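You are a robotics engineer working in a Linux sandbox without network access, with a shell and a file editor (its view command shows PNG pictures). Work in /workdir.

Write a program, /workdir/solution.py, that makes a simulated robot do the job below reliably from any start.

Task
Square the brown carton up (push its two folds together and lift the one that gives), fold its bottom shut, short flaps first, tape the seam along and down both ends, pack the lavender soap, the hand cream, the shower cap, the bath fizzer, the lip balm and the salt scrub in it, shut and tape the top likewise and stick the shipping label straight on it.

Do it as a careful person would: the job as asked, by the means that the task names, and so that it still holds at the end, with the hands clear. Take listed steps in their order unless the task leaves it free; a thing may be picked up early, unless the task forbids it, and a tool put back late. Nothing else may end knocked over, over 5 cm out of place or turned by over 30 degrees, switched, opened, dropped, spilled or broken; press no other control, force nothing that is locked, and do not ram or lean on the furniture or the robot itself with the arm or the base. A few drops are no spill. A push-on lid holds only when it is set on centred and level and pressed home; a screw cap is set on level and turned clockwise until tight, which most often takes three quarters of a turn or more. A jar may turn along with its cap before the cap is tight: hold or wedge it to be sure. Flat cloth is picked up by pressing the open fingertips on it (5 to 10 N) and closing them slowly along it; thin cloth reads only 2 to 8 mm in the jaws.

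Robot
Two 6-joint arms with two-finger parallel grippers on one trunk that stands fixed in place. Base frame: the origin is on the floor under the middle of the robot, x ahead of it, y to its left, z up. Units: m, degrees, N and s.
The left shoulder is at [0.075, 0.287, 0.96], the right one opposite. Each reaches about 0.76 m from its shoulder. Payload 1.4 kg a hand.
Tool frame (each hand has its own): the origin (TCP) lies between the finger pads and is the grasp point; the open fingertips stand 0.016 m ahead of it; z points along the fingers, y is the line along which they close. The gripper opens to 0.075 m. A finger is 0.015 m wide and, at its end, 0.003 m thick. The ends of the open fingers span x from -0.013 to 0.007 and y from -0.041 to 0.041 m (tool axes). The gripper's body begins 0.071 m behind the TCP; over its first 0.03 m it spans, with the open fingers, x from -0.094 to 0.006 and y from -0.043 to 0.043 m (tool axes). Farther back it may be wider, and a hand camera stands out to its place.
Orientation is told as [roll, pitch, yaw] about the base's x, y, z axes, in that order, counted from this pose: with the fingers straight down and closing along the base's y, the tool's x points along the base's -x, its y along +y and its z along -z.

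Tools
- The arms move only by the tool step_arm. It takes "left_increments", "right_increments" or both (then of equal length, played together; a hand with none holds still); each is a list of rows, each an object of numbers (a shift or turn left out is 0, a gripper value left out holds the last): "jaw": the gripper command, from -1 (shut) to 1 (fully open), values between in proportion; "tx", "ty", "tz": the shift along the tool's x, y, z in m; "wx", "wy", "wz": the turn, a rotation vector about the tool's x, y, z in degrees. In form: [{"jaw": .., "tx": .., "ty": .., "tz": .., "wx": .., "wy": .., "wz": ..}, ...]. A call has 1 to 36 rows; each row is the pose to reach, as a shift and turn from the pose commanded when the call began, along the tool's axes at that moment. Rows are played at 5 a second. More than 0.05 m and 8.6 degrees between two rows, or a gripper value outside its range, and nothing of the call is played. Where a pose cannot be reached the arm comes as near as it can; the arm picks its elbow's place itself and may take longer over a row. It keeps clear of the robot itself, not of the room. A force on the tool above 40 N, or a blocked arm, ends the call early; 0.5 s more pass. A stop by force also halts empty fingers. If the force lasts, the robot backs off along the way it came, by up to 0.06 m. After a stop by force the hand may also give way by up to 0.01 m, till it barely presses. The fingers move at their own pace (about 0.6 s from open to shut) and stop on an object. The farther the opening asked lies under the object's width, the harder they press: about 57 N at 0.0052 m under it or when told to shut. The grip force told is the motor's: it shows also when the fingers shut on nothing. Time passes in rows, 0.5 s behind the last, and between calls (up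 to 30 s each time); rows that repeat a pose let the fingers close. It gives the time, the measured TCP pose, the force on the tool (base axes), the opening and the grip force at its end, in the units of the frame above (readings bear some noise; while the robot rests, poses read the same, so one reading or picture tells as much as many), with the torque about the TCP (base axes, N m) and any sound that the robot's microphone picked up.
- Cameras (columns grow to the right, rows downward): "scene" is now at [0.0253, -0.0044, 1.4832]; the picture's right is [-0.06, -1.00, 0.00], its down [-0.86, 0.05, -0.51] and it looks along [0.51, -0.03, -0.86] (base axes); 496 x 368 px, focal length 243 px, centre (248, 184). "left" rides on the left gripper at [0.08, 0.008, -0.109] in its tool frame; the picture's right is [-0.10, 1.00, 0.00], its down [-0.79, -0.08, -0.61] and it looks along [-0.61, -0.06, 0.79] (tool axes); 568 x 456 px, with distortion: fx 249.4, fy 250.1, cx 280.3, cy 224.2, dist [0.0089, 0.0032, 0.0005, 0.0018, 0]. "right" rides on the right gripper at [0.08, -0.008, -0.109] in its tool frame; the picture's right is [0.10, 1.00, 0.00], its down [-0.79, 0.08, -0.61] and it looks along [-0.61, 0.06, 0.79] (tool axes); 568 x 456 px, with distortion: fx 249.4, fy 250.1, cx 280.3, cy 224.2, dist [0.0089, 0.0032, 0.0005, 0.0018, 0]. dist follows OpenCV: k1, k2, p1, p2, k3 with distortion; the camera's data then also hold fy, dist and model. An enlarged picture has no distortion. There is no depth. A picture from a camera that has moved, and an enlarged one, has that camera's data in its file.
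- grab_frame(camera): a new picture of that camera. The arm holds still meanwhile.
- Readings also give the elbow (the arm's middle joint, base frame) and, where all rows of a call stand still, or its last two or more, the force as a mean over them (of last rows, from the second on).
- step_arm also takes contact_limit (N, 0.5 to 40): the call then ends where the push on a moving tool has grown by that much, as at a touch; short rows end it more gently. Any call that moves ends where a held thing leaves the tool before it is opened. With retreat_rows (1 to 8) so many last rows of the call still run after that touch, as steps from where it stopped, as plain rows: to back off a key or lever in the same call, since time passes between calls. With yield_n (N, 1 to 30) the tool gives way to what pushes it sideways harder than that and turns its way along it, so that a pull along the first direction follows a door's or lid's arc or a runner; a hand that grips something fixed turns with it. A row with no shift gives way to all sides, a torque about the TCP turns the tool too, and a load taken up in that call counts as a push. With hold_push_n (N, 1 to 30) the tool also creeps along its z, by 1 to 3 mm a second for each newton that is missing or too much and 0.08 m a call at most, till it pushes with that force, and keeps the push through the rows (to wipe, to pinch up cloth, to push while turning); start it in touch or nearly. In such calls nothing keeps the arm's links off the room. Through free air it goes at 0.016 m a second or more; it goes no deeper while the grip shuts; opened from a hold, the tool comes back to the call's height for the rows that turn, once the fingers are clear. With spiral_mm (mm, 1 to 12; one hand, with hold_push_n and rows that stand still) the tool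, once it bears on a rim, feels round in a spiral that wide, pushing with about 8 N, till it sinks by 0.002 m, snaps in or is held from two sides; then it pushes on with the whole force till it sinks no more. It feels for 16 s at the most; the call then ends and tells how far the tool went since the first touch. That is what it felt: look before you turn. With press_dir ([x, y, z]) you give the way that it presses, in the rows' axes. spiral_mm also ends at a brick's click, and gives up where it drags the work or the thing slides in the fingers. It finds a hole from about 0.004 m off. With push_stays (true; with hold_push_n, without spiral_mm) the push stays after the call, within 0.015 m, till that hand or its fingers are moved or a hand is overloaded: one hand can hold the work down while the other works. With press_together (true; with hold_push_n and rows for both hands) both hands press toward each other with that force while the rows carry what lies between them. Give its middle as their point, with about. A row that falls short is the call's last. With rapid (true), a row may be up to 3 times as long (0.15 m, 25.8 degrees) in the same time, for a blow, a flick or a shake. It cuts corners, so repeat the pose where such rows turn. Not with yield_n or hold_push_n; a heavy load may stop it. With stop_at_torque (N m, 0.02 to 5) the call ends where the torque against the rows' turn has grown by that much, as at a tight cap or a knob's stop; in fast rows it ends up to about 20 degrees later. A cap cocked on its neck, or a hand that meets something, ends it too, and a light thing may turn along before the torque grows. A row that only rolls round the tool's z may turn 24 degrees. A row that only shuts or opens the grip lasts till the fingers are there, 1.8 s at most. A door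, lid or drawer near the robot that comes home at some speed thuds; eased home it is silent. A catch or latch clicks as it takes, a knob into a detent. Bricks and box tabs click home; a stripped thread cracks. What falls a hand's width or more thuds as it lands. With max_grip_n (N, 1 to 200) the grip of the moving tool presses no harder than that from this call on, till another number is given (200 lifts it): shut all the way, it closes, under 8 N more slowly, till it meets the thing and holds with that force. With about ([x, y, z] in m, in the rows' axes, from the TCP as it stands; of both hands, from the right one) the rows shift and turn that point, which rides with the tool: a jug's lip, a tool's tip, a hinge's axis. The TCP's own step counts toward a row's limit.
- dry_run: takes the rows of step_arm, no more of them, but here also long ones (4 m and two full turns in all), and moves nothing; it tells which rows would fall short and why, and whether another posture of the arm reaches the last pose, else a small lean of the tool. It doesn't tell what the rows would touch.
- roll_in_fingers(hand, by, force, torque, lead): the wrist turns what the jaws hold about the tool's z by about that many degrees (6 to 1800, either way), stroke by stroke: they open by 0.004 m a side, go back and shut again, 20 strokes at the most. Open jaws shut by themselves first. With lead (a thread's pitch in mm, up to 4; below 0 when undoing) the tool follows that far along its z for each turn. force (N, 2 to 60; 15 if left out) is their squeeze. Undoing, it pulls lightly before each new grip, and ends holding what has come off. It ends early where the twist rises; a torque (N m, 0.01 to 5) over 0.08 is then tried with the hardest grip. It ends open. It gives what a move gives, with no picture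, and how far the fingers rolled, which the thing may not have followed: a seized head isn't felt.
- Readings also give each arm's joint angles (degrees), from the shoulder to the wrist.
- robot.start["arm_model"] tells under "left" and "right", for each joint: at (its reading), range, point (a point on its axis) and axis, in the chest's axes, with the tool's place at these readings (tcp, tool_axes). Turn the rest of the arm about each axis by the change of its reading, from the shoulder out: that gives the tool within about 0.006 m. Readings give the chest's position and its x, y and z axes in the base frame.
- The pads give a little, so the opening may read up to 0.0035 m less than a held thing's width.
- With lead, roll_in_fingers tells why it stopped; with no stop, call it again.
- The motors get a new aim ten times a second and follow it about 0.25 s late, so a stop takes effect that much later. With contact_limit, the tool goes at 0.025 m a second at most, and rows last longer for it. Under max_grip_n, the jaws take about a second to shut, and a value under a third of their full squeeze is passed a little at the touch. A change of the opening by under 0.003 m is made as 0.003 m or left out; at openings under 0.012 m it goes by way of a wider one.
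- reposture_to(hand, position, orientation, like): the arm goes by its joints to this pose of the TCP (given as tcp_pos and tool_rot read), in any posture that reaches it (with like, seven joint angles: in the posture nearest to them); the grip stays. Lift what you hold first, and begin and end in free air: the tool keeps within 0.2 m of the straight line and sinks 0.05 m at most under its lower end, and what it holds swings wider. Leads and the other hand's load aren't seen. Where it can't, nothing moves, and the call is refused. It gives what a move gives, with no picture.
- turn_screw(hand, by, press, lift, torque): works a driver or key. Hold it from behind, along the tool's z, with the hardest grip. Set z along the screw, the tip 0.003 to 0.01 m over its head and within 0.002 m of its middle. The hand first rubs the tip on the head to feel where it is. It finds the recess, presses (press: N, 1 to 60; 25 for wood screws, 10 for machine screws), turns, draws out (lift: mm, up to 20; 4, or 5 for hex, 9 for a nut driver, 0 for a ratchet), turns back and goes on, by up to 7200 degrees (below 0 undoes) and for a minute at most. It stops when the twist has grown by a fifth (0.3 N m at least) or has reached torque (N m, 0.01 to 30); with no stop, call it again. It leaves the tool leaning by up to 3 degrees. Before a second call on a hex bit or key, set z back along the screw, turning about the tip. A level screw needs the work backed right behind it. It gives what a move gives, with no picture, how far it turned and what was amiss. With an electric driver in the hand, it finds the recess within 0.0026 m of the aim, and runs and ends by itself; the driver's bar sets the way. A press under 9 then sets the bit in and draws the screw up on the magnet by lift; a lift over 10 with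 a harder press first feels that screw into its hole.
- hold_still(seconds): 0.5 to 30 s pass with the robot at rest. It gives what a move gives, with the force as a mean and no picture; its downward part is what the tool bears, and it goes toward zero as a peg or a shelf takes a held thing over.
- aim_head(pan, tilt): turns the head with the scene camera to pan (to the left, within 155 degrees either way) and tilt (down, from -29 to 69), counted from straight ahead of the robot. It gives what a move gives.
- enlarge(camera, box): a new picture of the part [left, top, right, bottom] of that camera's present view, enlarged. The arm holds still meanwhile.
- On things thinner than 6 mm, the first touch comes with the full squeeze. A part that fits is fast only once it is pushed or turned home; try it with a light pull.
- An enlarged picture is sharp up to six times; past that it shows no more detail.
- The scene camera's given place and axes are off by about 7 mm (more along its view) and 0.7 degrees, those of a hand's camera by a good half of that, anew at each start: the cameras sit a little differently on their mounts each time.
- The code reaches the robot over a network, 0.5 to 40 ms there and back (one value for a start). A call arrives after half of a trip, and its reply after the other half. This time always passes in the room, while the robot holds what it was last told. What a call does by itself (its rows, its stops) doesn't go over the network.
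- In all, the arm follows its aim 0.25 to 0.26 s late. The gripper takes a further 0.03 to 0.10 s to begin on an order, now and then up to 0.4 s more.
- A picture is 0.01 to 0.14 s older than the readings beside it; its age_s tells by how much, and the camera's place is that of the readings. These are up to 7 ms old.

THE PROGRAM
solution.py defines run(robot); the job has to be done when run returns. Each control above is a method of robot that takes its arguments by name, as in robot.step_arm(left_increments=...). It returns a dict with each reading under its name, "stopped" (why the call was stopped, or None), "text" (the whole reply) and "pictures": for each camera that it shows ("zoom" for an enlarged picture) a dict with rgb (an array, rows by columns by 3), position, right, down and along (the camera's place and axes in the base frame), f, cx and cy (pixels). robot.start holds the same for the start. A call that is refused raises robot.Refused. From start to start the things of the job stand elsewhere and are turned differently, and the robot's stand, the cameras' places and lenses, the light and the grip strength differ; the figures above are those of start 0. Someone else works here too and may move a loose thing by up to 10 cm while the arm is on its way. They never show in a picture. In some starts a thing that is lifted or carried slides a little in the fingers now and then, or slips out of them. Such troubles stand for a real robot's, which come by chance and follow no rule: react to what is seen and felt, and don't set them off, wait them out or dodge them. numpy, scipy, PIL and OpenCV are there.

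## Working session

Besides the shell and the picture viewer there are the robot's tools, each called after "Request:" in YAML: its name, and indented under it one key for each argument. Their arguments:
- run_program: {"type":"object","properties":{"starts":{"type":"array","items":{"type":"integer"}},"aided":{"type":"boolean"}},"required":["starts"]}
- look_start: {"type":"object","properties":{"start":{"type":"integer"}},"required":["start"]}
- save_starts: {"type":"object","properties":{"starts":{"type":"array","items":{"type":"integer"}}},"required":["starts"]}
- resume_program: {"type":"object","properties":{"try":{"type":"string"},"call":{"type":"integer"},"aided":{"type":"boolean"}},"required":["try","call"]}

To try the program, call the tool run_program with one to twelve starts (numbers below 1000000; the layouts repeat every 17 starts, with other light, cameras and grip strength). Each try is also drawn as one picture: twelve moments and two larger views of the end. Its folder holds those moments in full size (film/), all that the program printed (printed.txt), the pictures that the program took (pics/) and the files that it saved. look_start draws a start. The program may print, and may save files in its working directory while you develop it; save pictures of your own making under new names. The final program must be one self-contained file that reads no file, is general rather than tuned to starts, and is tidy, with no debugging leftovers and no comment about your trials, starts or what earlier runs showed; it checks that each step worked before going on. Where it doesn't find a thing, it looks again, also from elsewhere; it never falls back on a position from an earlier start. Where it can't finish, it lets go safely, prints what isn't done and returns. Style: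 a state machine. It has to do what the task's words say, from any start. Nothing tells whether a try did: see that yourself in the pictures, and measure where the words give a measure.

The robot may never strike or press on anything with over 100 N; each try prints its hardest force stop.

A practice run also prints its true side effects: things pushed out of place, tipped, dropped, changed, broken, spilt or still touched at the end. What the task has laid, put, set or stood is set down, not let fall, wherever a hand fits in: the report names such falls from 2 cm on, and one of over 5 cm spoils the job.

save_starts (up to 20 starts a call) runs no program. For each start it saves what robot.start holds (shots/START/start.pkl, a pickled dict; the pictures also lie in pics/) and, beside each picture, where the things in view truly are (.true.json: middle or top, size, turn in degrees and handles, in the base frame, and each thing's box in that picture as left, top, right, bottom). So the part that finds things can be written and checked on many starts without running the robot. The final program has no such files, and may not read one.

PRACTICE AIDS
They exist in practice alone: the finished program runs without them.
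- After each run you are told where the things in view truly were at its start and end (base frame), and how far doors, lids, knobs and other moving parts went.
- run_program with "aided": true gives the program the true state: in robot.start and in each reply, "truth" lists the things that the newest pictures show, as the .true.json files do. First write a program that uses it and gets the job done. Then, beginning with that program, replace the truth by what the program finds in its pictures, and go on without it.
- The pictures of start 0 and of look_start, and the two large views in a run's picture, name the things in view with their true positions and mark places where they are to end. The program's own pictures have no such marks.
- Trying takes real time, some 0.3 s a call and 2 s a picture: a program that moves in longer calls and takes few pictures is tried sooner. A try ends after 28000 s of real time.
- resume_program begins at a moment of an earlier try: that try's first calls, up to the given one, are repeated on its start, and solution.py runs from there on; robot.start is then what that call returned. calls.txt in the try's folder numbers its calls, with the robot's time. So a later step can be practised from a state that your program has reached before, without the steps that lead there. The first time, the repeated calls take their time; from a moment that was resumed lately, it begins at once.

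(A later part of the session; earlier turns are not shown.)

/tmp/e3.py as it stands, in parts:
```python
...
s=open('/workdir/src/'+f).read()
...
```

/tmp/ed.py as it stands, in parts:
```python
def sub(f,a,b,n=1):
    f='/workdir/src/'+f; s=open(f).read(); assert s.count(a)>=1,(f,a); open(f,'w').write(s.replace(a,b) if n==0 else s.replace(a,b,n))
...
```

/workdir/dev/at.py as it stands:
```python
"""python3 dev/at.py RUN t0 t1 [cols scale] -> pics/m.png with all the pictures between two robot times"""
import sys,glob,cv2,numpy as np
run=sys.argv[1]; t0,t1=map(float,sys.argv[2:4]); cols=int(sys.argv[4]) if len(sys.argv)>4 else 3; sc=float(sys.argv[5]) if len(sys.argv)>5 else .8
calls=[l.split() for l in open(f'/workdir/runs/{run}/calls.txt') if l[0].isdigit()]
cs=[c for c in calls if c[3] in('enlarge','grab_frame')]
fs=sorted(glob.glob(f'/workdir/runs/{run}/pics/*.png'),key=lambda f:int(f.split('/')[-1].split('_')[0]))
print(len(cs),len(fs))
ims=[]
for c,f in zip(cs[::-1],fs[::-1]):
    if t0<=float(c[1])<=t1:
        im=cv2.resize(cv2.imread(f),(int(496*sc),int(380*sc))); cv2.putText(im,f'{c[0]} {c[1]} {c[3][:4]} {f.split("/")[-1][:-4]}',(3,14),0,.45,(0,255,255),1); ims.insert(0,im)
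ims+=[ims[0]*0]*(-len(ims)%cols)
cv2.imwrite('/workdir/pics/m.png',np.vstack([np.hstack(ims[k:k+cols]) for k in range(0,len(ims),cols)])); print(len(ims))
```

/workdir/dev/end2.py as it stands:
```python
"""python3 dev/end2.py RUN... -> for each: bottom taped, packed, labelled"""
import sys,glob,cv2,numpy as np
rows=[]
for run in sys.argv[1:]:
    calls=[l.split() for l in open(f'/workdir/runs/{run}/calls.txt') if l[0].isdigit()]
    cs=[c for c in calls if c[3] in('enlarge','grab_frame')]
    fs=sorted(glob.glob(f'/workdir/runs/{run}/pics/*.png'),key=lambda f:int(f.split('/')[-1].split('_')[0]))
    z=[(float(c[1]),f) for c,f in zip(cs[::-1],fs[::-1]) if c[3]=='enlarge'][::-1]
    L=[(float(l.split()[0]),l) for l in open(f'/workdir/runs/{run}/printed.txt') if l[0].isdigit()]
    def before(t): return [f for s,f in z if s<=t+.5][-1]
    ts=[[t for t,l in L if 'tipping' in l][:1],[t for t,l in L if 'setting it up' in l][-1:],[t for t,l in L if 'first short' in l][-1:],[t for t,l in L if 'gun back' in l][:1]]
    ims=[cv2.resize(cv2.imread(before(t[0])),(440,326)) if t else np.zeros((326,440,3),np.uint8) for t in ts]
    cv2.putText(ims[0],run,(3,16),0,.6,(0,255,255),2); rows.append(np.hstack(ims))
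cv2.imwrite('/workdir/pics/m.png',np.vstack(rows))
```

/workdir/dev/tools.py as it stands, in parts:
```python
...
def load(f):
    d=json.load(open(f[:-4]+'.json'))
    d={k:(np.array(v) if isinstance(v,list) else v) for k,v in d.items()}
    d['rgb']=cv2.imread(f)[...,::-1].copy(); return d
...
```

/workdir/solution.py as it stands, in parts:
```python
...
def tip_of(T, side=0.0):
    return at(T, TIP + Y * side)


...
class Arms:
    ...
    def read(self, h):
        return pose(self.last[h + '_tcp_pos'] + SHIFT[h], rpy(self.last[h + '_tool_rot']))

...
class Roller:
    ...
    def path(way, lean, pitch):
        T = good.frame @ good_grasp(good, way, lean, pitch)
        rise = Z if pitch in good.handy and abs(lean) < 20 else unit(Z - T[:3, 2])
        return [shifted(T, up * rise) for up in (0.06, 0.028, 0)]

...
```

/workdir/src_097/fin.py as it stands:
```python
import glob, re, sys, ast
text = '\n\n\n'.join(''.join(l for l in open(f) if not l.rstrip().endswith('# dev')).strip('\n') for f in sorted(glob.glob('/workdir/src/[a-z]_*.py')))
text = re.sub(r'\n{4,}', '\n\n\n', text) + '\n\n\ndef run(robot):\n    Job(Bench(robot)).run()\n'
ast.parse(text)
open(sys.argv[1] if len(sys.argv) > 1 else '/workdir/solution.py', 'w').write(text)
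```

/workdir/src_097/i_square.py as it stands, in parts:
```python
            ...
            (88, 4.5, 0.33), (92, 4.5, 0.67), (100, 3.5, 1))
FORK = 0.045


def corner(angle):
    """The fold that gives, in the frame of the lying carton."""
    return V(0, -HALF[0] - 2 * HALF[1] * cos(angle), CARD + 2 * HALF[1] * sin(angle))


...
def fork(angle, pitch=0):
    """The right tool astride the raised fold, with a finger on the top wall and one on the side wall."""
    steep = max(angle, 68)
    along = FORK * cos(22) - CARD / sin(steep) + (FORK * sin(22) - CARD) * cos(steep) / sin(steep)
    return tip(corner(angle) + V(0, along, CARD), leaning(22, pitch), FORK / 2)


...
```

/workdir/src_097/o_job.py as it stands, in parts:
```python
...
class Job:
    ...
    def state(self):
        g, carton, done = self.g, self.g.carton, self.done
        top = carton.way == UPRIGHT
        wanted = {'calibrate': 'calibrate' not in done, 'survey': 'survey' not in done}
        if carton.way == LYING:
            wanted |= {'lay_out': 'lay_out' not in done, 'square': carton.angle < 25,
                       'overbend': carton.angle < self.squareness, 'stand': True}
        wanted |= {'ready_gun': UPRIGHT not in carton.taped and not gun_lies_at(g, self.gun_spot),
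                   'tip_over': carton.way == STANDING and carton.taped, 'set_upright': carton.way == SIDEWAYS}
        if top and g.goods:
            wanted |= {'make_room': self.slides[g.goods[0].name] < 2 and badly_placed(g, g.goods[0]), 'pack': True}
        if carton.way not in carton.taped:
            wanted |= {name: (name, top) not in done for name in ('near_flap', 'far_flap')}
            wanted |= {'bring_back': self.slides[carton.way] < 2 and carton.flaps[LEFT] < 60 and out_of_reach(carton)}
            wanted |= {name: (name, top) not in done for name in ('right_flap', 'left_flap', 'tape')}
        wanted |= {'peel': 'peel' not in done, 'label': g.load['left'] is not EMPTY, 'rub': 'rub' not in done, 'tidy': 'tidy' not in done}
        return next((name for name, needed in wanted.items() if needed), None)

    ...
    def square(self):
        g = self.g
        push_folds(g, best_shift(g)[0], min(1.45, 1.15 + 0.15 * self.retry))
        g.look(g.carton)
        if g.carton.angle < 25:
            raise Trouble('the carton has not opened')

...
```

Request:
run_program:
  starts: [52,54,59,63]

```text
start 52: the program ran to its end; ended at 1203 s after 860 calls; force stops 0; side effects: none; picture: runs/098_start52/film.png
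truly, at the start (base frame, m): lavender soap middle [0.393, -0.239, 0.758], turned -93.0 degrees; brown carton inside top [0.456, 0.127, 0.818], turned -107.0 degrees; hand cream middle [0.476, -0.263, 0.759], turned -99.0 degrees; shower cap middle [0.562, -0.252, 0.757], turned -93.0 degrees; bath fizzer middle [0.551, -0.366, 0.762], turned -99.0 degrees; lip balm middle [0.465, -0.365, 0.754], turned -96.0 degrees; salt scrub middle [0.385, -0.344, 0.762], turned -96.0 degrees; shipping label middle [0.645, 0.304, 0.815], turned -96.0 degrees; brown carton back bottom flap middle [0.37, -0.003, 0.751], turned to 0.0 degrees (shut 90.0, open 0.0); brown carton right bottom flap middle [0.364, -0.038, 0.744], turned to -0.0 degrees (shut 90.0, open 0.0); brown carton front bottom flap middle [0.414, 0.14, 0.742], turned to 0.0 degrees (shut 90.0, open 0.0); brown carton left bottom flap middle [0.428, 0.173, 0.748], turned to 0.0 degrees (shut 90.0, open 0.0); brown carton back wall middle [0.455, -0.029, 0.751], turned to 178.0 degrees (shut 90.0, open 0.0); brown carton right wall middle [0.445, -0.063, 0.744], turned to 2.0 degrees (shut 90.0, open 0.0); brown carton left wall middle [0.509, 0.148, 0.748], turned to 2.0 degrees (shut 90.0, open 0.0); gift tray middle [0.472, -0.298, 0.745], turned -96.0 degrees
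truly, at the end (base frame, m): brown carton middle [0.381, 0.076, 0.792], turned 33.0 degrees; shipping label middle [0.409, 0.043, 0.845], turned -56.0 degrees
truly, parts that move: brown carton back bottom flap turns from 90 (shut) to 0 (open) degrees: 0 at the start, -23.8 to 90.3 on the way, 90 at the end; brown carton right bottom flap turns from 90 (shut) to 0 (open) degrees: -0 at the start, -0 to 127.8 on the way, 89.7 at the end; brown carton front bottom flap turns from 90 (shut) to 0 (open) degrees: 0 at the start, -1.8 to 90.3 on the way, 90 at the end; brown carton left bottom flap turns from 90 (shut) to 0 (open) degrees: 0 at the start, 0 to 127.2 on the way, 89.7 at the end; brown carton back wall turns from 90 (shut) to 0 (open) degrees: 178 at the start, 45 to 178 on the way, 90.9 at the end; brown carton right wall turns from 90 (shut) to 0 (open) degrees: 2 at the start, 2 to 92.9 on the way, 89.1 at the end; brown carton left wall turns from 90 (shut) to 0 (open) degrees: 2 at the start, 2 to 135 on the way, 89.1 at the end; brown carton right top flap turns from 90 (shut) to 0 (open) degrees: -0 at the start, -18.7 to 131.2 on the way, 90 at the end
1 s: measuring the cameras and arms
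60 s: finding the things
60 s: making room round the carton
114 s: making room round the carton
114 s: squaring the carton up
151 s: bending its walls square
180 s: standing it on end
205 s: laying the tape gun ready
223 s: folding the first short flap
281 s: folding the second short flap
321 s: folding the first long flap
366 s: folding the second long flap
396 s: taping the seam
519 s: tipping the carton over
585 s: setting it upright
623 s: packing
659 s: packing
690 s: packing
724 s: packing
759 s: packing
792 s: packing
826 s: folding the first short flap
867 s: folding the second short flap
906 s: folding the first long flap
950 s: folding the second long flap
978 s: taping the seam
1107 s: peeling the label off its feeder
1123 s: laying the label on
1134 s: rubbing the label down
1176 s: putting the tape gun back
The job is done.

start 54: the program ran to its end; ended at 1458 s after 1034 calls; force stops 1, the hardest at 44 N; side effects: none; picture: runs/098_start54/film.png
truly, at the start (base frame, m): brown carton middle [0.395, 0.261, 0.742], turned -79.0 degrees; lavender soap middle [0.388, -0.121, 0.758], turned -168.0 degrees; brown carton inside top [0.351, 0.253, 0.818], turned -79.0 degrees; hand cream middle [0.387, -0.207, 0.759], turned -174.0 degrees; shower cap middle [0.421, -0.288, 0.757], turned -168.0 degrees; bath fizzer middle [0.307, -0.306, 0.762], turned -174.0 degrees; lip balm middle [0.286, -0.224, 0.754], turned -171.0 degrees; salt scrub middle [0.285, -0.141, 0.762], turned -171.0 degrees; shipping label middle [0.543, 0.332, 0.815], turned -82.0 degrees; brown carton left wall middle [0.388, 0.295, 0.748], turned to 2.0 degrees (shut 90.0, open 0.0); brown carton left bottom flap middle [0.305, 0.28, 0.748], turned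 to 0.0 degrees (shut 90.0, open 0.0); brown carton front bottom flap middle [0.307, 0.244, 0.742], turned to 0.0 degrees (shut 90.0, open 0.0); brown carton left top flap middle [0.472, 0.311, 0.748], turned to 0.0 degrees (shut 90.0, open 0.0); brown carton front top flap middle [0.482, 0.277, 0.742], turned to 0.0 degrees (shut 90.0, open 0.0); brown carton back bottom flap middle [0.335, 0.097, 0.751], turned to 0.0 degrees (shut 90.0, open 0.0); brown carton back wall middle [0.422, 0.114, 0.751], turned to 178.0 degrees (shut 90.0, open 0.0)
truly, at the end (base frame, m): brown carton middle [0.364, 0.134, 0.792], turned 39.0 degrees; shipping label middle [0.393, 0.105, 0.845], turned -49.0 degrees; red tape gun middle [0.353, 0.509, 0.769], turned 2.0 degrees
truly, parts that move: brown carton left wall turns from 90 (shut) to 0 (open) degrees: 2 at the start, 2 to 135 on the way, 89 at the end; brown carton left bottom flap turns from 90 (shut) to 0 (open) degrees: 0 at the start, -0.7 to 130.5 on the way, 89.7 at the end; brown carton front bottom flap turns from 90 (shut) to 0 (open) degrees: 0 at the start, -2.6 to 90.3 on the way, 90 at the end; brown carton left top flap turns from 90 (shut) to 0 (open) degrees: 0 at the start, -1.4 to 136.3 on the way, 89.9 at the end; brown carton front top flap turns from 90 (shut) to 0 (open) degrees: 0 at the start, -1.4 to 90.3 on the way, 90.2 at the end; brown carton back bottom flap turns from 90 (shut) to 0 (open) degrees: 0 at the start, -14.4 to 90.3 on the way, 90 at the end; brown carton back wall turns from 90 (shut) to 0 (open) degrees: 178 at the start, 45 to 178 on the way, 91 at the end; brown carton back top flap turns from 90 (shut) to 0 (open) degrees: 0 at the start, -1.4 to 90.3 on the way, 90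 at the end
1 s: measuring the cameras and arms
62 s: finding the things
94 s: making room round the carton
124 s: making room round the carton
143 s: making room round the carton
143 s: squaring the carton up
Trouble: the carton has not opened
192 s: squaring the carton up
Trouble: stopped in row 10 (right hand): the force on the tool passed its limit at 44 N (the readings are from after the stop); the commanded pose is now the measured one
233 s: squaring the carton up
Trouble: the table is not felt beside the fold
264 s: squaring the carton up
Trouble: the table is not felt beside the fold
295 s: bending its walls square
333 s: standing it on end
358 s: laying the tape gun ready
387 s: folding the first short flap
435 s: folding the second short flap
475 s: folding the first long flap
523 s: folding the second long flap
554 s: taping the seam
690 s: tipping the carton over
815 s: setting it upright
856 s: packing
891 s: packing
924 s: packing
959 s: packing
990 s: packing
1024 s: packing
1064 s: folding the first short flap
1110 s: folding the second short flap
1151 s: folding the first long flap
1197 s: folding the second long flap
1227 s: taping the seam
1357 s: peeling the label off its feeder
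1375 s: laying the label on
1388 s: rubbing the label down
1430 s: putting the tape gun back
The job is done.

start 59: the program ran to its end; ended at 1212 s after 880 calls; force stops 0; side effects: none; picture: runs/098_start59/film.png
truly, at the start (base frame, m): brown carton middle [0.396, 0.1, 0.742], turned -68.0 degrees; lavender soap middle [0.515, -0.368, 0.758], turned 90.0 degrees; brown carton inside top [0.355, 0.083, 0.818], turned -68.0 degrees; hand cream middle [0.431, -0.349, 0.759], turned 84.0 degrees; shower cap middle [0.345, -0.364, 0.757], turned 90.0 degrees; bath fizzer middle [0.351, -0.25, 0.762], turned 84.0 degrees; lip balm middle [0.436, -0.246, 0.754], turned 87.0 degrees; salt scrub middle [0.517, -0.263, 0.762], turned 87.0 degrees; shipping label middle [0.605, 0.296, 0.815], turned -93.0 degrees; brown carton left bottom flap middle [0.304, 0.1, 0.748], turned to 0.0 degrees (shut 90.0, open 0.0); brown carton front bottom flap middle [0.314, 0.066, 0.742], turned to 0.0 degrees (shut 90.0, open 0.0); gift tray middle [0.432, -0.314, 0.745], turned 87.0 degrees; brown carton back bottom flap middle [0.37, -0.072, 0.751], turned to 0.0 degrees (shut 90.0, open 0.0); brown carton left wall middle [0.383, 0.132, 0.748], turned to 2.0 degrees (shut 90.0, open 0.0); brown carton back wall middle [0.453, -0.039, 0.751], turned to 178.0 degrees (shut 90.0, open 0.0); brown carton left top flap middle [0.461, 0.165, 0.748], turned to 0.0 degrees (shut 90.0, open 0.0)
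truly, at the end (base frame, m): brown carton middle [0.371, 0.079, 0.792], turned 32.0 degrees; shipping label middle [0.401, 0.045, 0.845], turned -58.0 degrees; red tape gun middle [0.413, 0.462, 0.769], turned 9.0 degrees
truly, parts that move: brown carton left bottom flap turns from 90 (shut) to 0 (open) degrees: 0 at the start, 0 to 129.3 on the way, 89.7 at the end; brown carton front bottom flap turns from 90 (shut) to 0 (open) degrees: 0 at the start, -1.4 to 90.3 on the way, 90 at the end; brown carton back bottom flap turns from 90 (shut) to 0 (open) degrees: 0 at the start, -15.3 to 90.3 on the way, 90 at the end; brown carton left wall turns from 90 (shut) to 0 (open) degrees: 2 at the start, 2 to 135 on the way, 89.1 at the end; brown carton back wall turns from 90 (shut) to 0 (open) degrees: 178 at the start, 45 to 178 on the way, 90.9 at the end; brown carton left top flap turns from 90 (shut) to 0 (open) degrees: 0 at the start, -3.9 to 136.3 on the way, 90 at the end; brown carton back top flap turns from 90 (shut) to 0 (open) degrees: 0 at the start, -1.4 to 90.3 on the way, 90.3 at the end; brown carton front top flap turns from 90 (shut) to 0 (open) degrees: 0 at the start, -1.5 to 90.3 on the way, 90.3 at the end
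1 s: measuring the cameras and arms
62 s: finding the things
62 s: making room round the carton
111 s: making room round the carton
111 s: squaring the carton up
144 s: bending its walls square
171 s: standing it on end
197 s: laying the tape gun ready
215 s: folding the first short flap
265 s: folding the second short flap
303 s: folding the first long flap
347 s: folding the second long flap
375 s: taping the seam
500 s: tipping the carton over
585 s: setting it upright
611 s: packing
648 s: packing
682 s: packing
715 s: packing
Trouble: the bath fizzer is not between the fingers
732 s: packing
768 s: packing
800 s: packing
838 s: folding the first short flap
882 s: folding the second short flap
919 s: folding the first long flap
965 s: folding the second long flap
992 s: taping the seam
1117 s: peeling the label off its feeder
1133 s: laying the label on
1145 s: rubbing the label down
1186 s: putting the tape gun back
The job is done.

start 63: the program ran to its end; ended at 1262 s after 900 calls; force stops 0; side effects: none; picture: runs/098_start63/film.png
truly, at the start (base frame, m): lavender soap middle [0.33, -0.315, 0.758], turned -20.0 degrees; brown carton inside top [0.439, 0.195, 0.818], turned -117.0 degrees; hand cream middle [0.378, -0.243, 0.759], turned -26.0 degrees; shower cap middle [0.393, -0.157, 0.757], turned -20.0 degrees; bath fizzer middle [0.499, -0.202, 0.762], turned -26.0 degrees; lip balm middle [0.472, -0.284, 0.754], turned -23.0 degrees; salt scrub middle [0.428, -0.354, 0.762], turned -23.0 degrees; shipping label middle [0.64, 0.334, 0.815], turned -99.0 degrees; brown carton back bottom flap middle [0.332, 0.081, 0.751], turned to 0.0 degrees (shut 90.0, open 0.0); brown carton right bottom flap middle [0.319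, 0.048, 0.744], turned to -0.0 degrees (shut 90.0, open 0.0); brown carton back wall middle [0.411, 0.041, 0.751], turned to 178.0 degrees (shut 90.0, open 0.0); brown carton right wall middle [0.395, 0.009, 0.744], turned to 2.0 degrees (shut 90.0, open 0.0); brown carton front bottom flap middle [0.4, 0.215, 0.742], turned to 0.0 degrees (shut 90.0, open 0.0); brown carton left bottom flap middle [0.419, 0.244, 0.748], turned to 0.0 degrees (shut 90.0, open 0.0); brown carton right top flap middle [0.471, -0.029, 0.744], turned to -0.0 degrees (shut 90.0, open 0.0); gift tray middle [0.41, -0.257, 0.745], turned -23.0 degrees
truly, at the end (base frame, m): brown carton middle [0.373, 0.137, 0.792], turned 37.0 degrees; shipping label middle [0.403, 0.104, 0.845], turned -53.0 degrees
truly, parts that move: brown carton back bottom flap turns from 90 (shut) to 0 (open) degrees: 0 at the start, -39.1 to 90.3 on the way, 90 at the end; brown carton right bottom flap turns from 90 (shut) to 0 (open) degrees: -0 at the start, -0 to 127.7 on the way, 89.7 at the end; brown carton back wall turns from 90 (shut) to 0 (open) degrees: 178 at the start, 45 to 178 on the way, 90.7 at the end; brown carton right wall turns from 90 (shut) to 0 (open) degrees: 2 at the start, 2 to 92.7 on the way, 89.3 at the end; brown carton front bottom flap turns from 90 (shut) to 0 (open) degrees: 0 at the start, -2.2 to 90.3 on the way, 90 at the end; brown carton left bottom flap turns from 90 (shut) to 0 (open) degrees: 0 at the start, 0 to 126.8 on the way, 89.7 at the end; brown carton right top flap turns from 90 (shut) to 0 (open) degrees: -0 at the start, -23.6 to 130.6 on the way, 90 at the end; brown carton back top flap turns from 90 (shut) to 0 (open) degrees: 0 at the start, -1.1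 to 90.3 on the way, 90.3 at the end
1 s: measuring the cameras and arms
63 s: finding the things
63 s: making room round the carton
116 s: making room round the carton
116 s: squaring the carton up
157 s: bending its walls square
191 s: standing it on end
217 s: laying the tape gun ready
237 s: folding the first short flap
290 s: folding the second short flap
338 s: folding the first long flap
388 s: folding the second long flap
417 s: taping the seam
549 s: tipping the carton over
617 s: setting it upright
643 s: packing
Trouble: the lavender soap has moved
653 s: packing
693 s: packing
730 s: packing
764 s: packing
797 s: packing
830 s: packing
869 s: folding the first short flap
917 s: folding the second short flap
956 s: folding the first long flap
1004 s: folding the second long flap
1033 s: taping the seam
1162 s: peeling the label off its feeder
1178 s: laying the label on
1190 s: rubbing the label down
1232 s: putting the tape gun back
The job is done.
```

```bash
cd /workdir; python3 dev/end2.py 098_start52 098_start54 098_start59 098_start63; cp pics/m.png pics/m1.png; python3 dev/at.py 098_start54 140 300 5 0.7
```

```text
210 213
55
```

View /workdir/pics/m1.png

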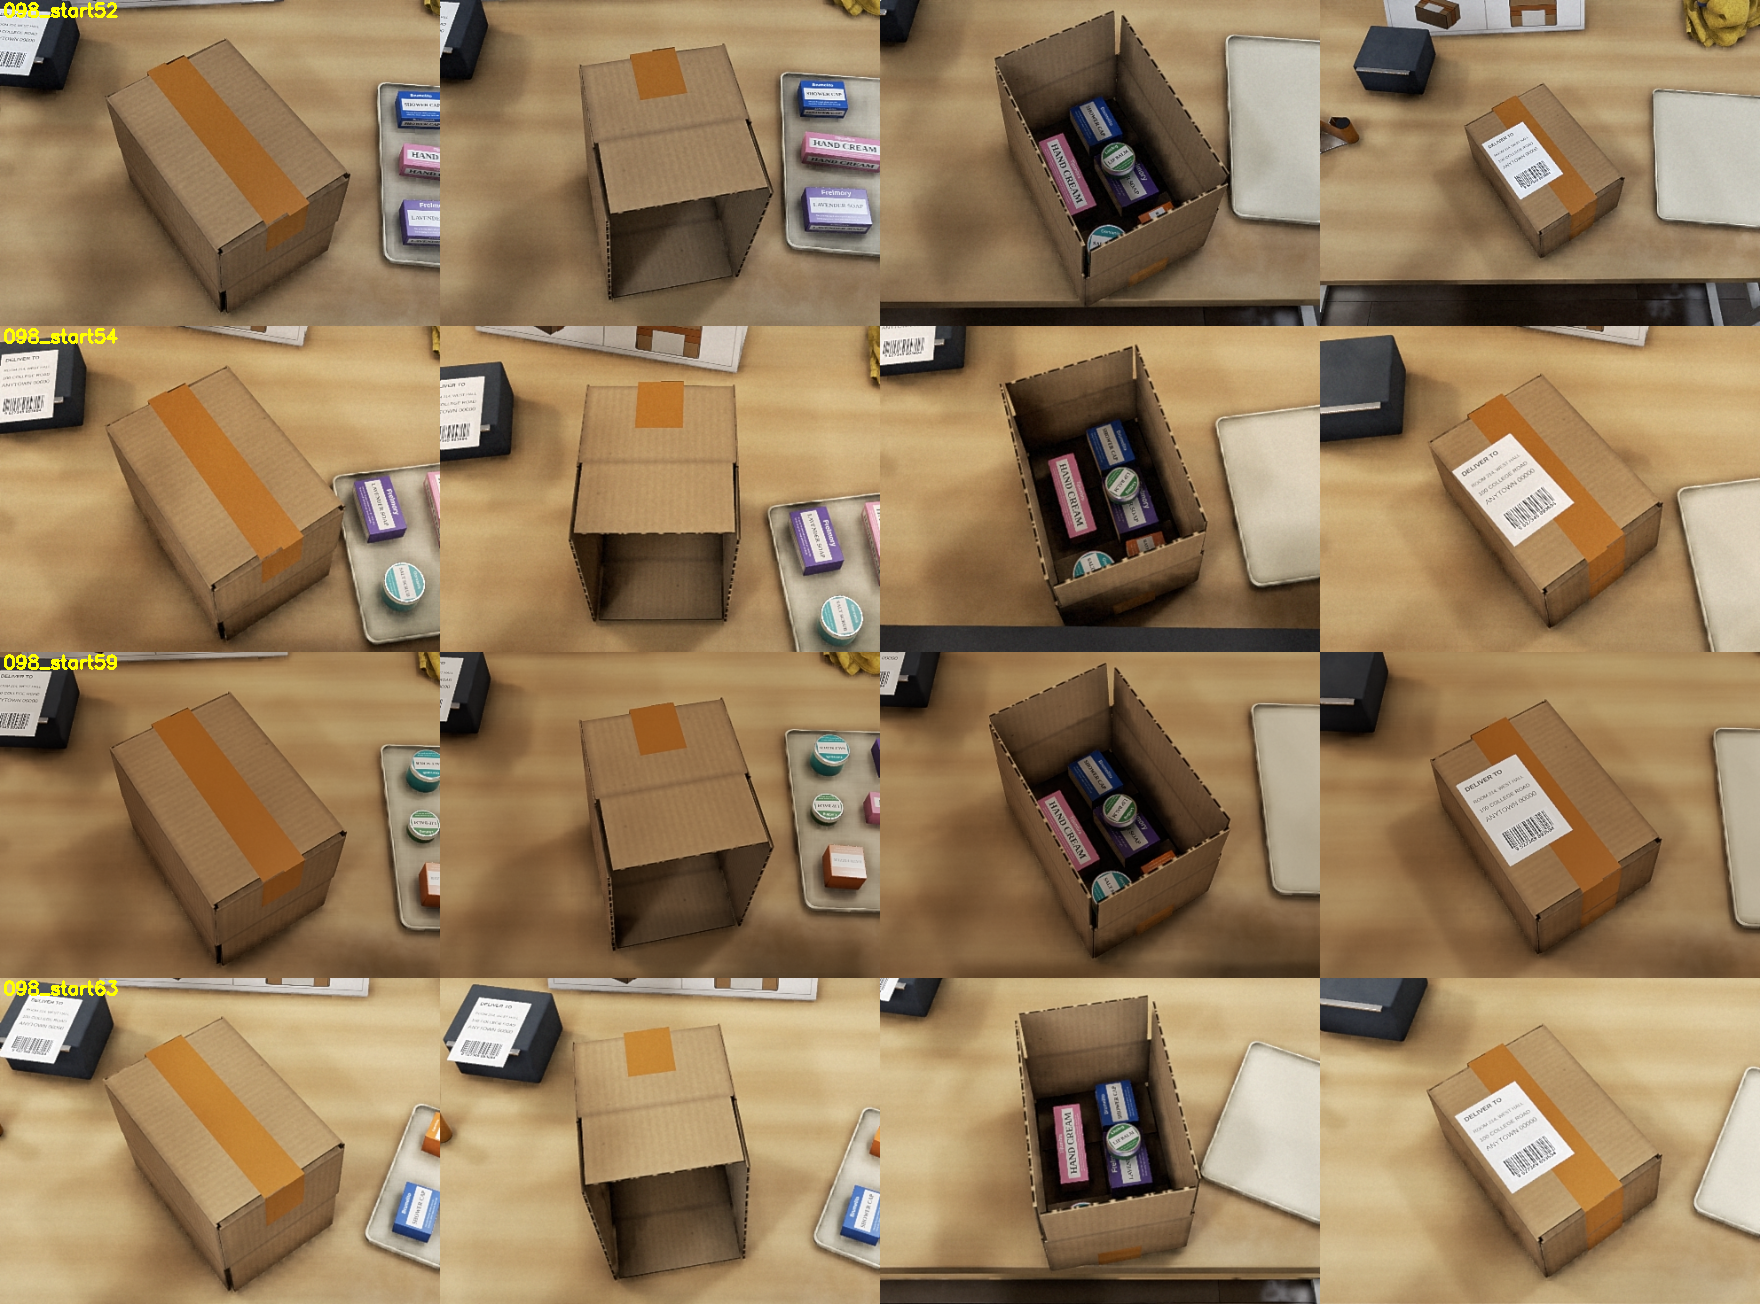

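```bash
cd /workdir; cat > /tmp/q.py <<'EOF'
import sys,glob,cv2,numpy as np
run='098_start54'
calls=[l.split() for l in open(f'/workdir/runs/{run}/calls.txt') if l[0].isdigit()]
cs=[c for c in calls if c[3] in('enlarge','grab_frame')]
fs=sorted(glob.glob(f'/workdir/runs/{run}/pics/*.png'),key=lambda f:int(f.split('/')[-1].split('_')[0]))
import json
ims=[]
for c,f in list(zip(cs[::-1],fs[::-1]))[::-1]:
    if 140<=float(c[1])<=305 and 'zoom' in f:
        j=json.load(open(f[:-4]+'.json'))
        im=cv2.imread(f)
        print(c[0],c[1],round(j['f']),end='; ')
        if 400<j['f']<800:
            im=cv2.resize(im,(400,297)); cv2.putText(im,f'{c[0]} {c[1]}',(3,14),0,.5,(0,255,255),1); ims.append(im)
ims+=[ims[0]*0]*(-len(ims)%4)
cv2.imwrite('/workdir/pics/m.png',np.vstack([np.hstack(ims[k:k+4]) for k in range(0,len(ims),4)])); print(len(ims))
EOF
python3 /tmp/q.py
```

```text
115 143.4 598; 118 147.5 594; 148 179.3 575; 149 180.1 433; 152 192.2 606; 153 192.7 948; 154 193.1 590; 155 193.7 794; 156 194.1 744; 157 194.6 955; 158 194.9 948; 159 195.4 948; 160 195.9 948; 161 196.3 948; 162 196.7 945; 163 197.1 945; 166 206.0 590; 188 233.5 606; 189 233.9 948; 190 234.3 590; 191 234.8 797; 192 235.2 744; 193 235.6 955; 194 236.0 948; 195 236.4 948; 196 236.8 948; 197 237.2 955; 198 237.6 948; 199 238.1 948; 202 246.7 584; 213 263.9 606; 214 264.4 948; 215 264.8 584; 216 265.3 797; 217 265.7 744; 218 266.2 955; 219 266.6 948; 220 267.0 948; 221 267.5 948; 222 267.9 948; 223 268.3 948; 224 268.8 948; 227 277.5 584; 239 295.3 606; 240 295.7 948; 241 296.1 587; 242 296.7 794; 243 297.1 744; 244 297.5 955; 245 297.9 948; 246 298.4 948; 247 298.8 948; 248 299.2 955; 249 299.7 948; 250 300.1 948; 24
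```

View /workdir/pics/m.png

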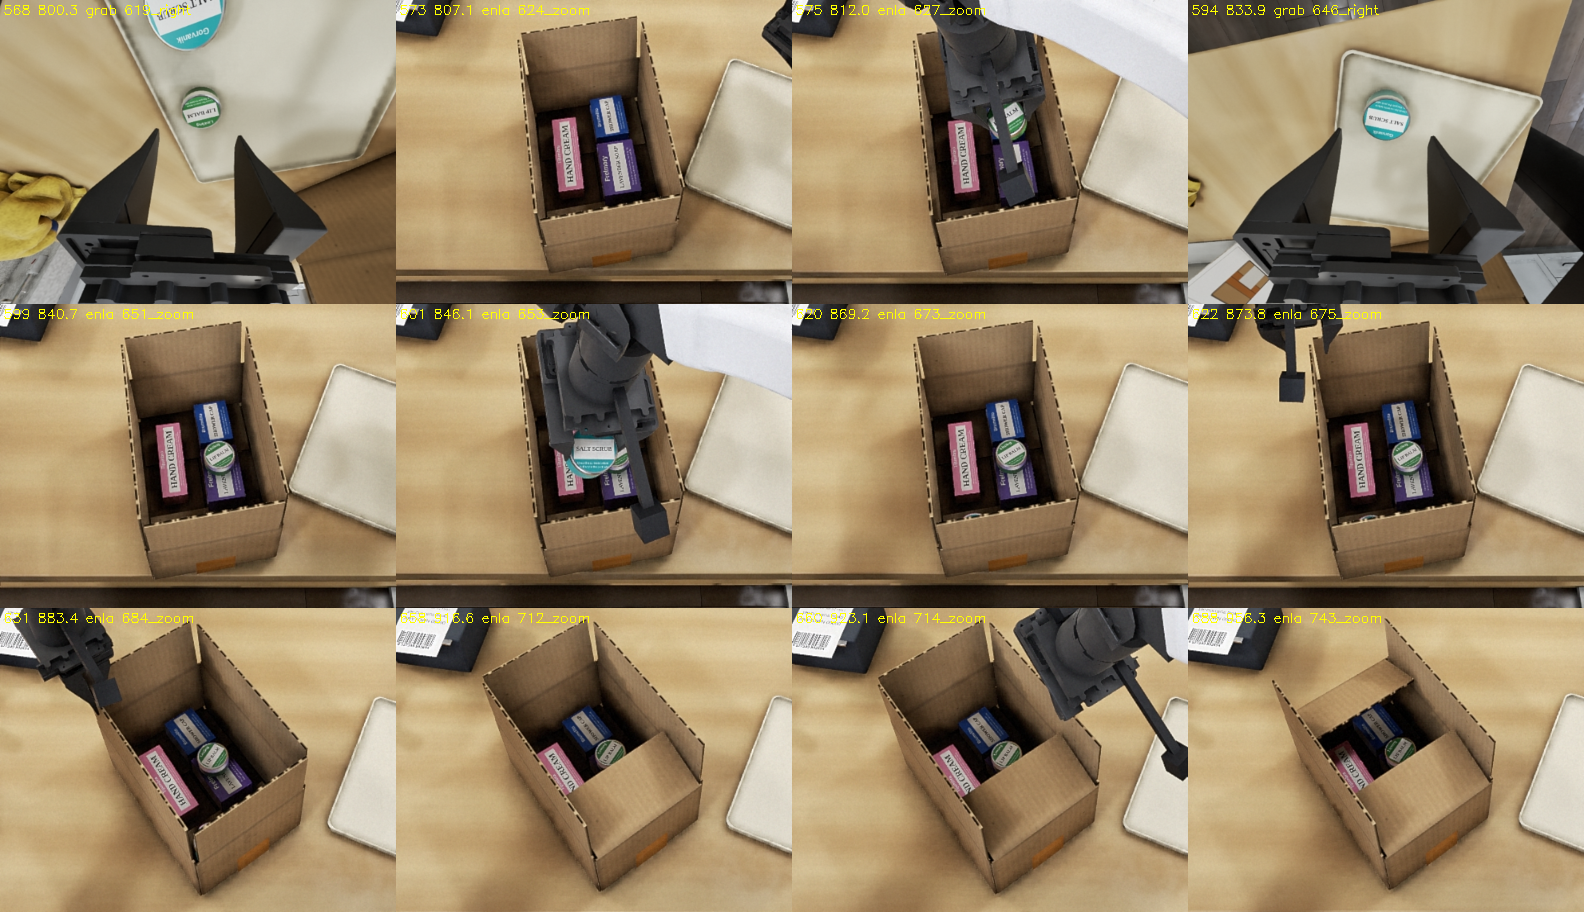

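```bash
cd /workdir; awk '$2>140 && $2<296 && $4=="step_arm" {printf "%s:%s ", $1, $2}' runs/098_start54/calls.txt; echo; python3 dev/at.py 098_start63 780 960 4 0.8; cp pics/m.png pics/m1.png; grep -h -A22 "== square" runs/091_start37/log.txt | cut -c1-170
```

```text
111:140.2 112:140.9 113:141.7 114:143.3 116:146.1 117:147.5 119:149.0 120:149.9 121:150.7 122:151.4 123:152.2 124:153.1 125:153.9 126:154.6 127:155.3 128:156.3 129:157.0 130:157.8 131:158.5 132:159.7 133:162.1 134:163.1 135:164.0 136:165.2 137:166.1 138:167.2 139:168.4 140:169.5 141:170.7 142:171.8 143:172.9 144:174.1 145:177.0 146:178.2 147:179.3 150:188.9 151:192.2 164:201.4 165:205.9 167:207.4 168:208.4 169:209.1 170:209.9 171:210.6 172:211.3 173:212.1 174:212.8 175:213.6 176:214.5 177:215.2 178:216.0 179:216.7 180:217.9 181:220.4 182:222.2 183:224.1 184:228.5 186:232.7 200:242.1 201:246.7 203:248.1 204:249.0 205:249.8 206:250.5 207:251.4 208:252.2 209:253.9 210:255.9 211:260.5 212:263.9 225:272.9 226:277.4 228:278.9 229:279.9 230:280.6 231:281.4 232:282.1 233:282.9 234:283.6 235:285.6 236:287.5 237:291.9 238:295.2 
155 158
12
== square call 133 t 145 cpu 29
   choose push_folds left 0 room 43 clear 16 apart 60
   choose push_folds right 8 room 19 clear 18 apart 60
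      [136] see carton: 376 189 18 -1 -0 -10 -3 -1 r0.60 n387 
[141] table l [  1 122   3] e[ 0 -1  4] 1d F[ -1  -5 -11] w0
[145] table r [  -1 -285    2] e[0 0 4] 0d F[-2 -1 -9] w0
[150] in l [  0 105   3] e[ 0  2 -2] 1d F[ 1 -2  1] w0 | r [   0 -266    7] e[ 1 -1  1] 0d F[4 2 0] w0
[151] 2 l [  2 112   0] e[ 2  6 -5] 3d F[  0 -27  -8] w0 | r [   1 -270    8] e[ 1 -2  2] 2d F[-2 24 -1] w0
      [152] snap 
[153] 5 l [  2 112   0] e[ 2  6 -5] 3d F[  0 -28  -7] w0 | r [   0 -269   13] e[ 1 -2 -2] 2d F[-2 24  1] w0
[154] 9 l [  2 111   0] e[ 2  6 -4] 3d F[ -1 -23  -5] w0 | r [   3 -267   25] e[ 3 -1  0] 2d F[-4 21 -1] w0
[155] 15 l [  2 110   2] e[ 2  5 -3] 2d F[  1 -18  -5] w0 | r [   2 -263   38] e[ 3  0 -1] 1d F[-1 16  0] w0
      [156] snap 
[157] 25 l [  2 108   3] e[ 2  3 -2] 1d F[  0 -11  -2] w0 | r [   2 -255   61] e[ 3  0 -1] 1d F[-3  9  0] w0
[158] 40 l [  4 109   2] e[ 4  3 -3] 2d F[-1 -6  0] w0 | r [   1 -238   90] e[ 2 -2 -2] 1d F[ 1  7 -2] w0
[159] 55 l [  4 108   2] e[ 3  3 -3] 2d F[ 0 -6 -2] w0 | r [   3 -216  115] e[ 3 -8 -3] 3d F[-3  4 -3] w0
      [160] snap 
[161] 70 l [  3 108   3] e[ 2  2 -4] 1d F[-2 -2  3] w0 | r [  -1 -173  133] e[ 0  1 -3] 0d F[ 4  3 -2] w0
[162] 85 l [  2 111  15] e[ 2  1 -2] 1d F[ 2 -1  0] w0 | r [  -2 -135  143] e[-1  1 -1] 1d F[-1  2 -2] w0
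[163] 88 l [ 1 78 14] e[ 1  1 -4] 1d F[-2 -3  2] w0 | r [  -3 -160  140] e[-2  3 -5] 1d F[-4  0 -1] w0
[164] 92 l [ 2 45 15] e[ 2  3 -5] 2d F[-2 -2  2] w0 | r [  -1 -189  139] e[ 0 -1 -6] 1d F[-4  2 -1] w0
[165] 100 l [ 2 13 13] e[ 2  7 -7] 3d F[ 2 -4  1] w0 | r [  -1 -204  136] e[-1 -3 -7] 1d F[-1  2 -1] w0
      [166] snap 
```

View /workdir/pics/m1.png

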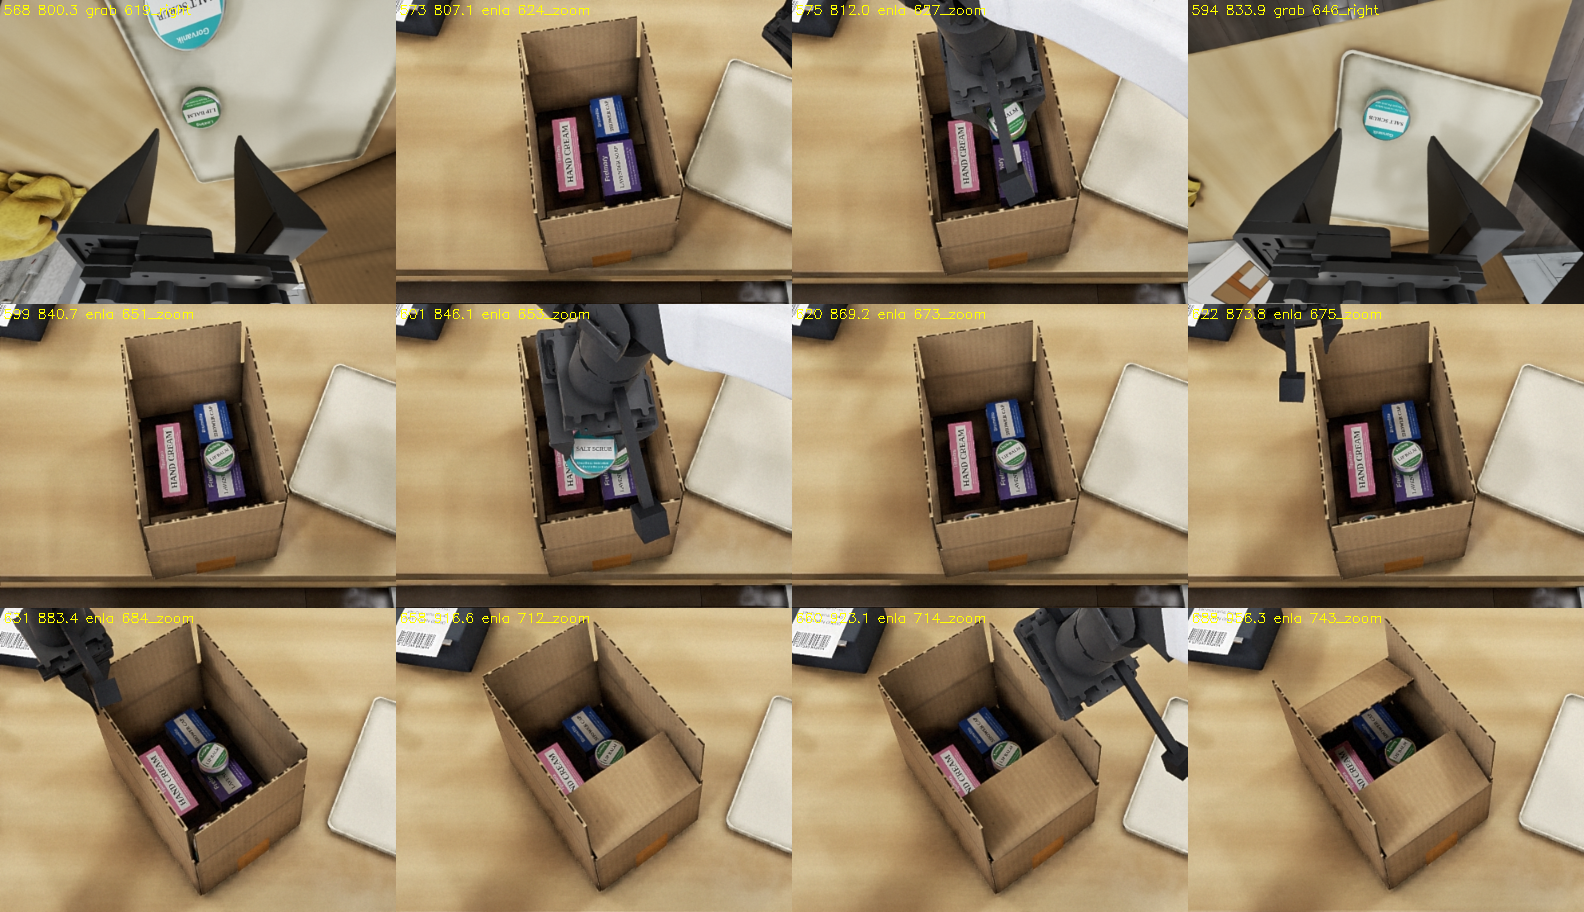

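```bash
cd /workdir/src; cat > /tmp/e.py <<'EOF'
exec(open('/tmp/ed.py').read())
sub('o_job.py', "'square': carton.angle < 25,", "'square': carton.angle < AJAR,")
sub('o_job.py', "if g.carton.angle < 25:", "if g.carton.angle < AJAR:")
sub('i_square.py', "FORK = 0.045\n", "FORK, AJAR = 0.045, 15     # the jaws' opening astride the raised fold, and the walls' angle from which they fit there\n")
EOF
python3 /tmp/e.py; cd ..; python3 src/fin.py; python3 dev/lint.py solution.py | tail -2; diff dev/final_097.py solution.py; python3 - <<'EOF'
import sys; sys.path.insert(0,'/workdir')
import solution as s
for a in (15,20,25,43):
    T=s.fork(a); print(a, (s.corner(a)*1000).round(), [(s.tip_of(T,k*s.FORK/2)*1000).round() for k in (-1,1)])
EOF
```

```text
unknown on g/self set()
longest 140 lines 2722
1419c1419
< FORK = 0.045
---
> FORK, AJAR = 0.045, 15     # the jaws' opening astride the raised fold, and the walls' angle from which they fit there
2517c2517
<             wanted |= {'lay_out': 'lay_out' not in done, 'square': carton.angle < 25,
---
>             wanted |= {'lay_out': 'lay_out' not in done, 'square': carton.angle < AJAR,
2591c2591
<         if g.carton.angle < 25:
---
>         if g.carton.angle < AJAR:
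15 [   0. -255.   42.] [array([   0., -253.,   29.]), array([   0., -212.,   46.])]
20 [   0. -251.   55.] [array([   0., -249.,   41.]), array([   0., -208.,   58.])]
25 [   0. -246.   67.] [array([   0., -244.,   54.]), array([   0., -203.,   70.])]
43 [   0. -220.  106.] [array([   0., -218.,   92.]), array([   0., -176.,  109.])]
```

```bash
cd /workdir; python3 dev/at.py 098_start63 762 800 3 0.9; ls runs/098_start63/film
```

```text
155 158
3
00_0s.png
01_40s.png
02_94s.png
03_131s.png
04_207s.png
05_290s.png
06_456s.png
07_625s.png
08_769s.png
09_900s.png
10_1109s.png
11_1262s.png
```

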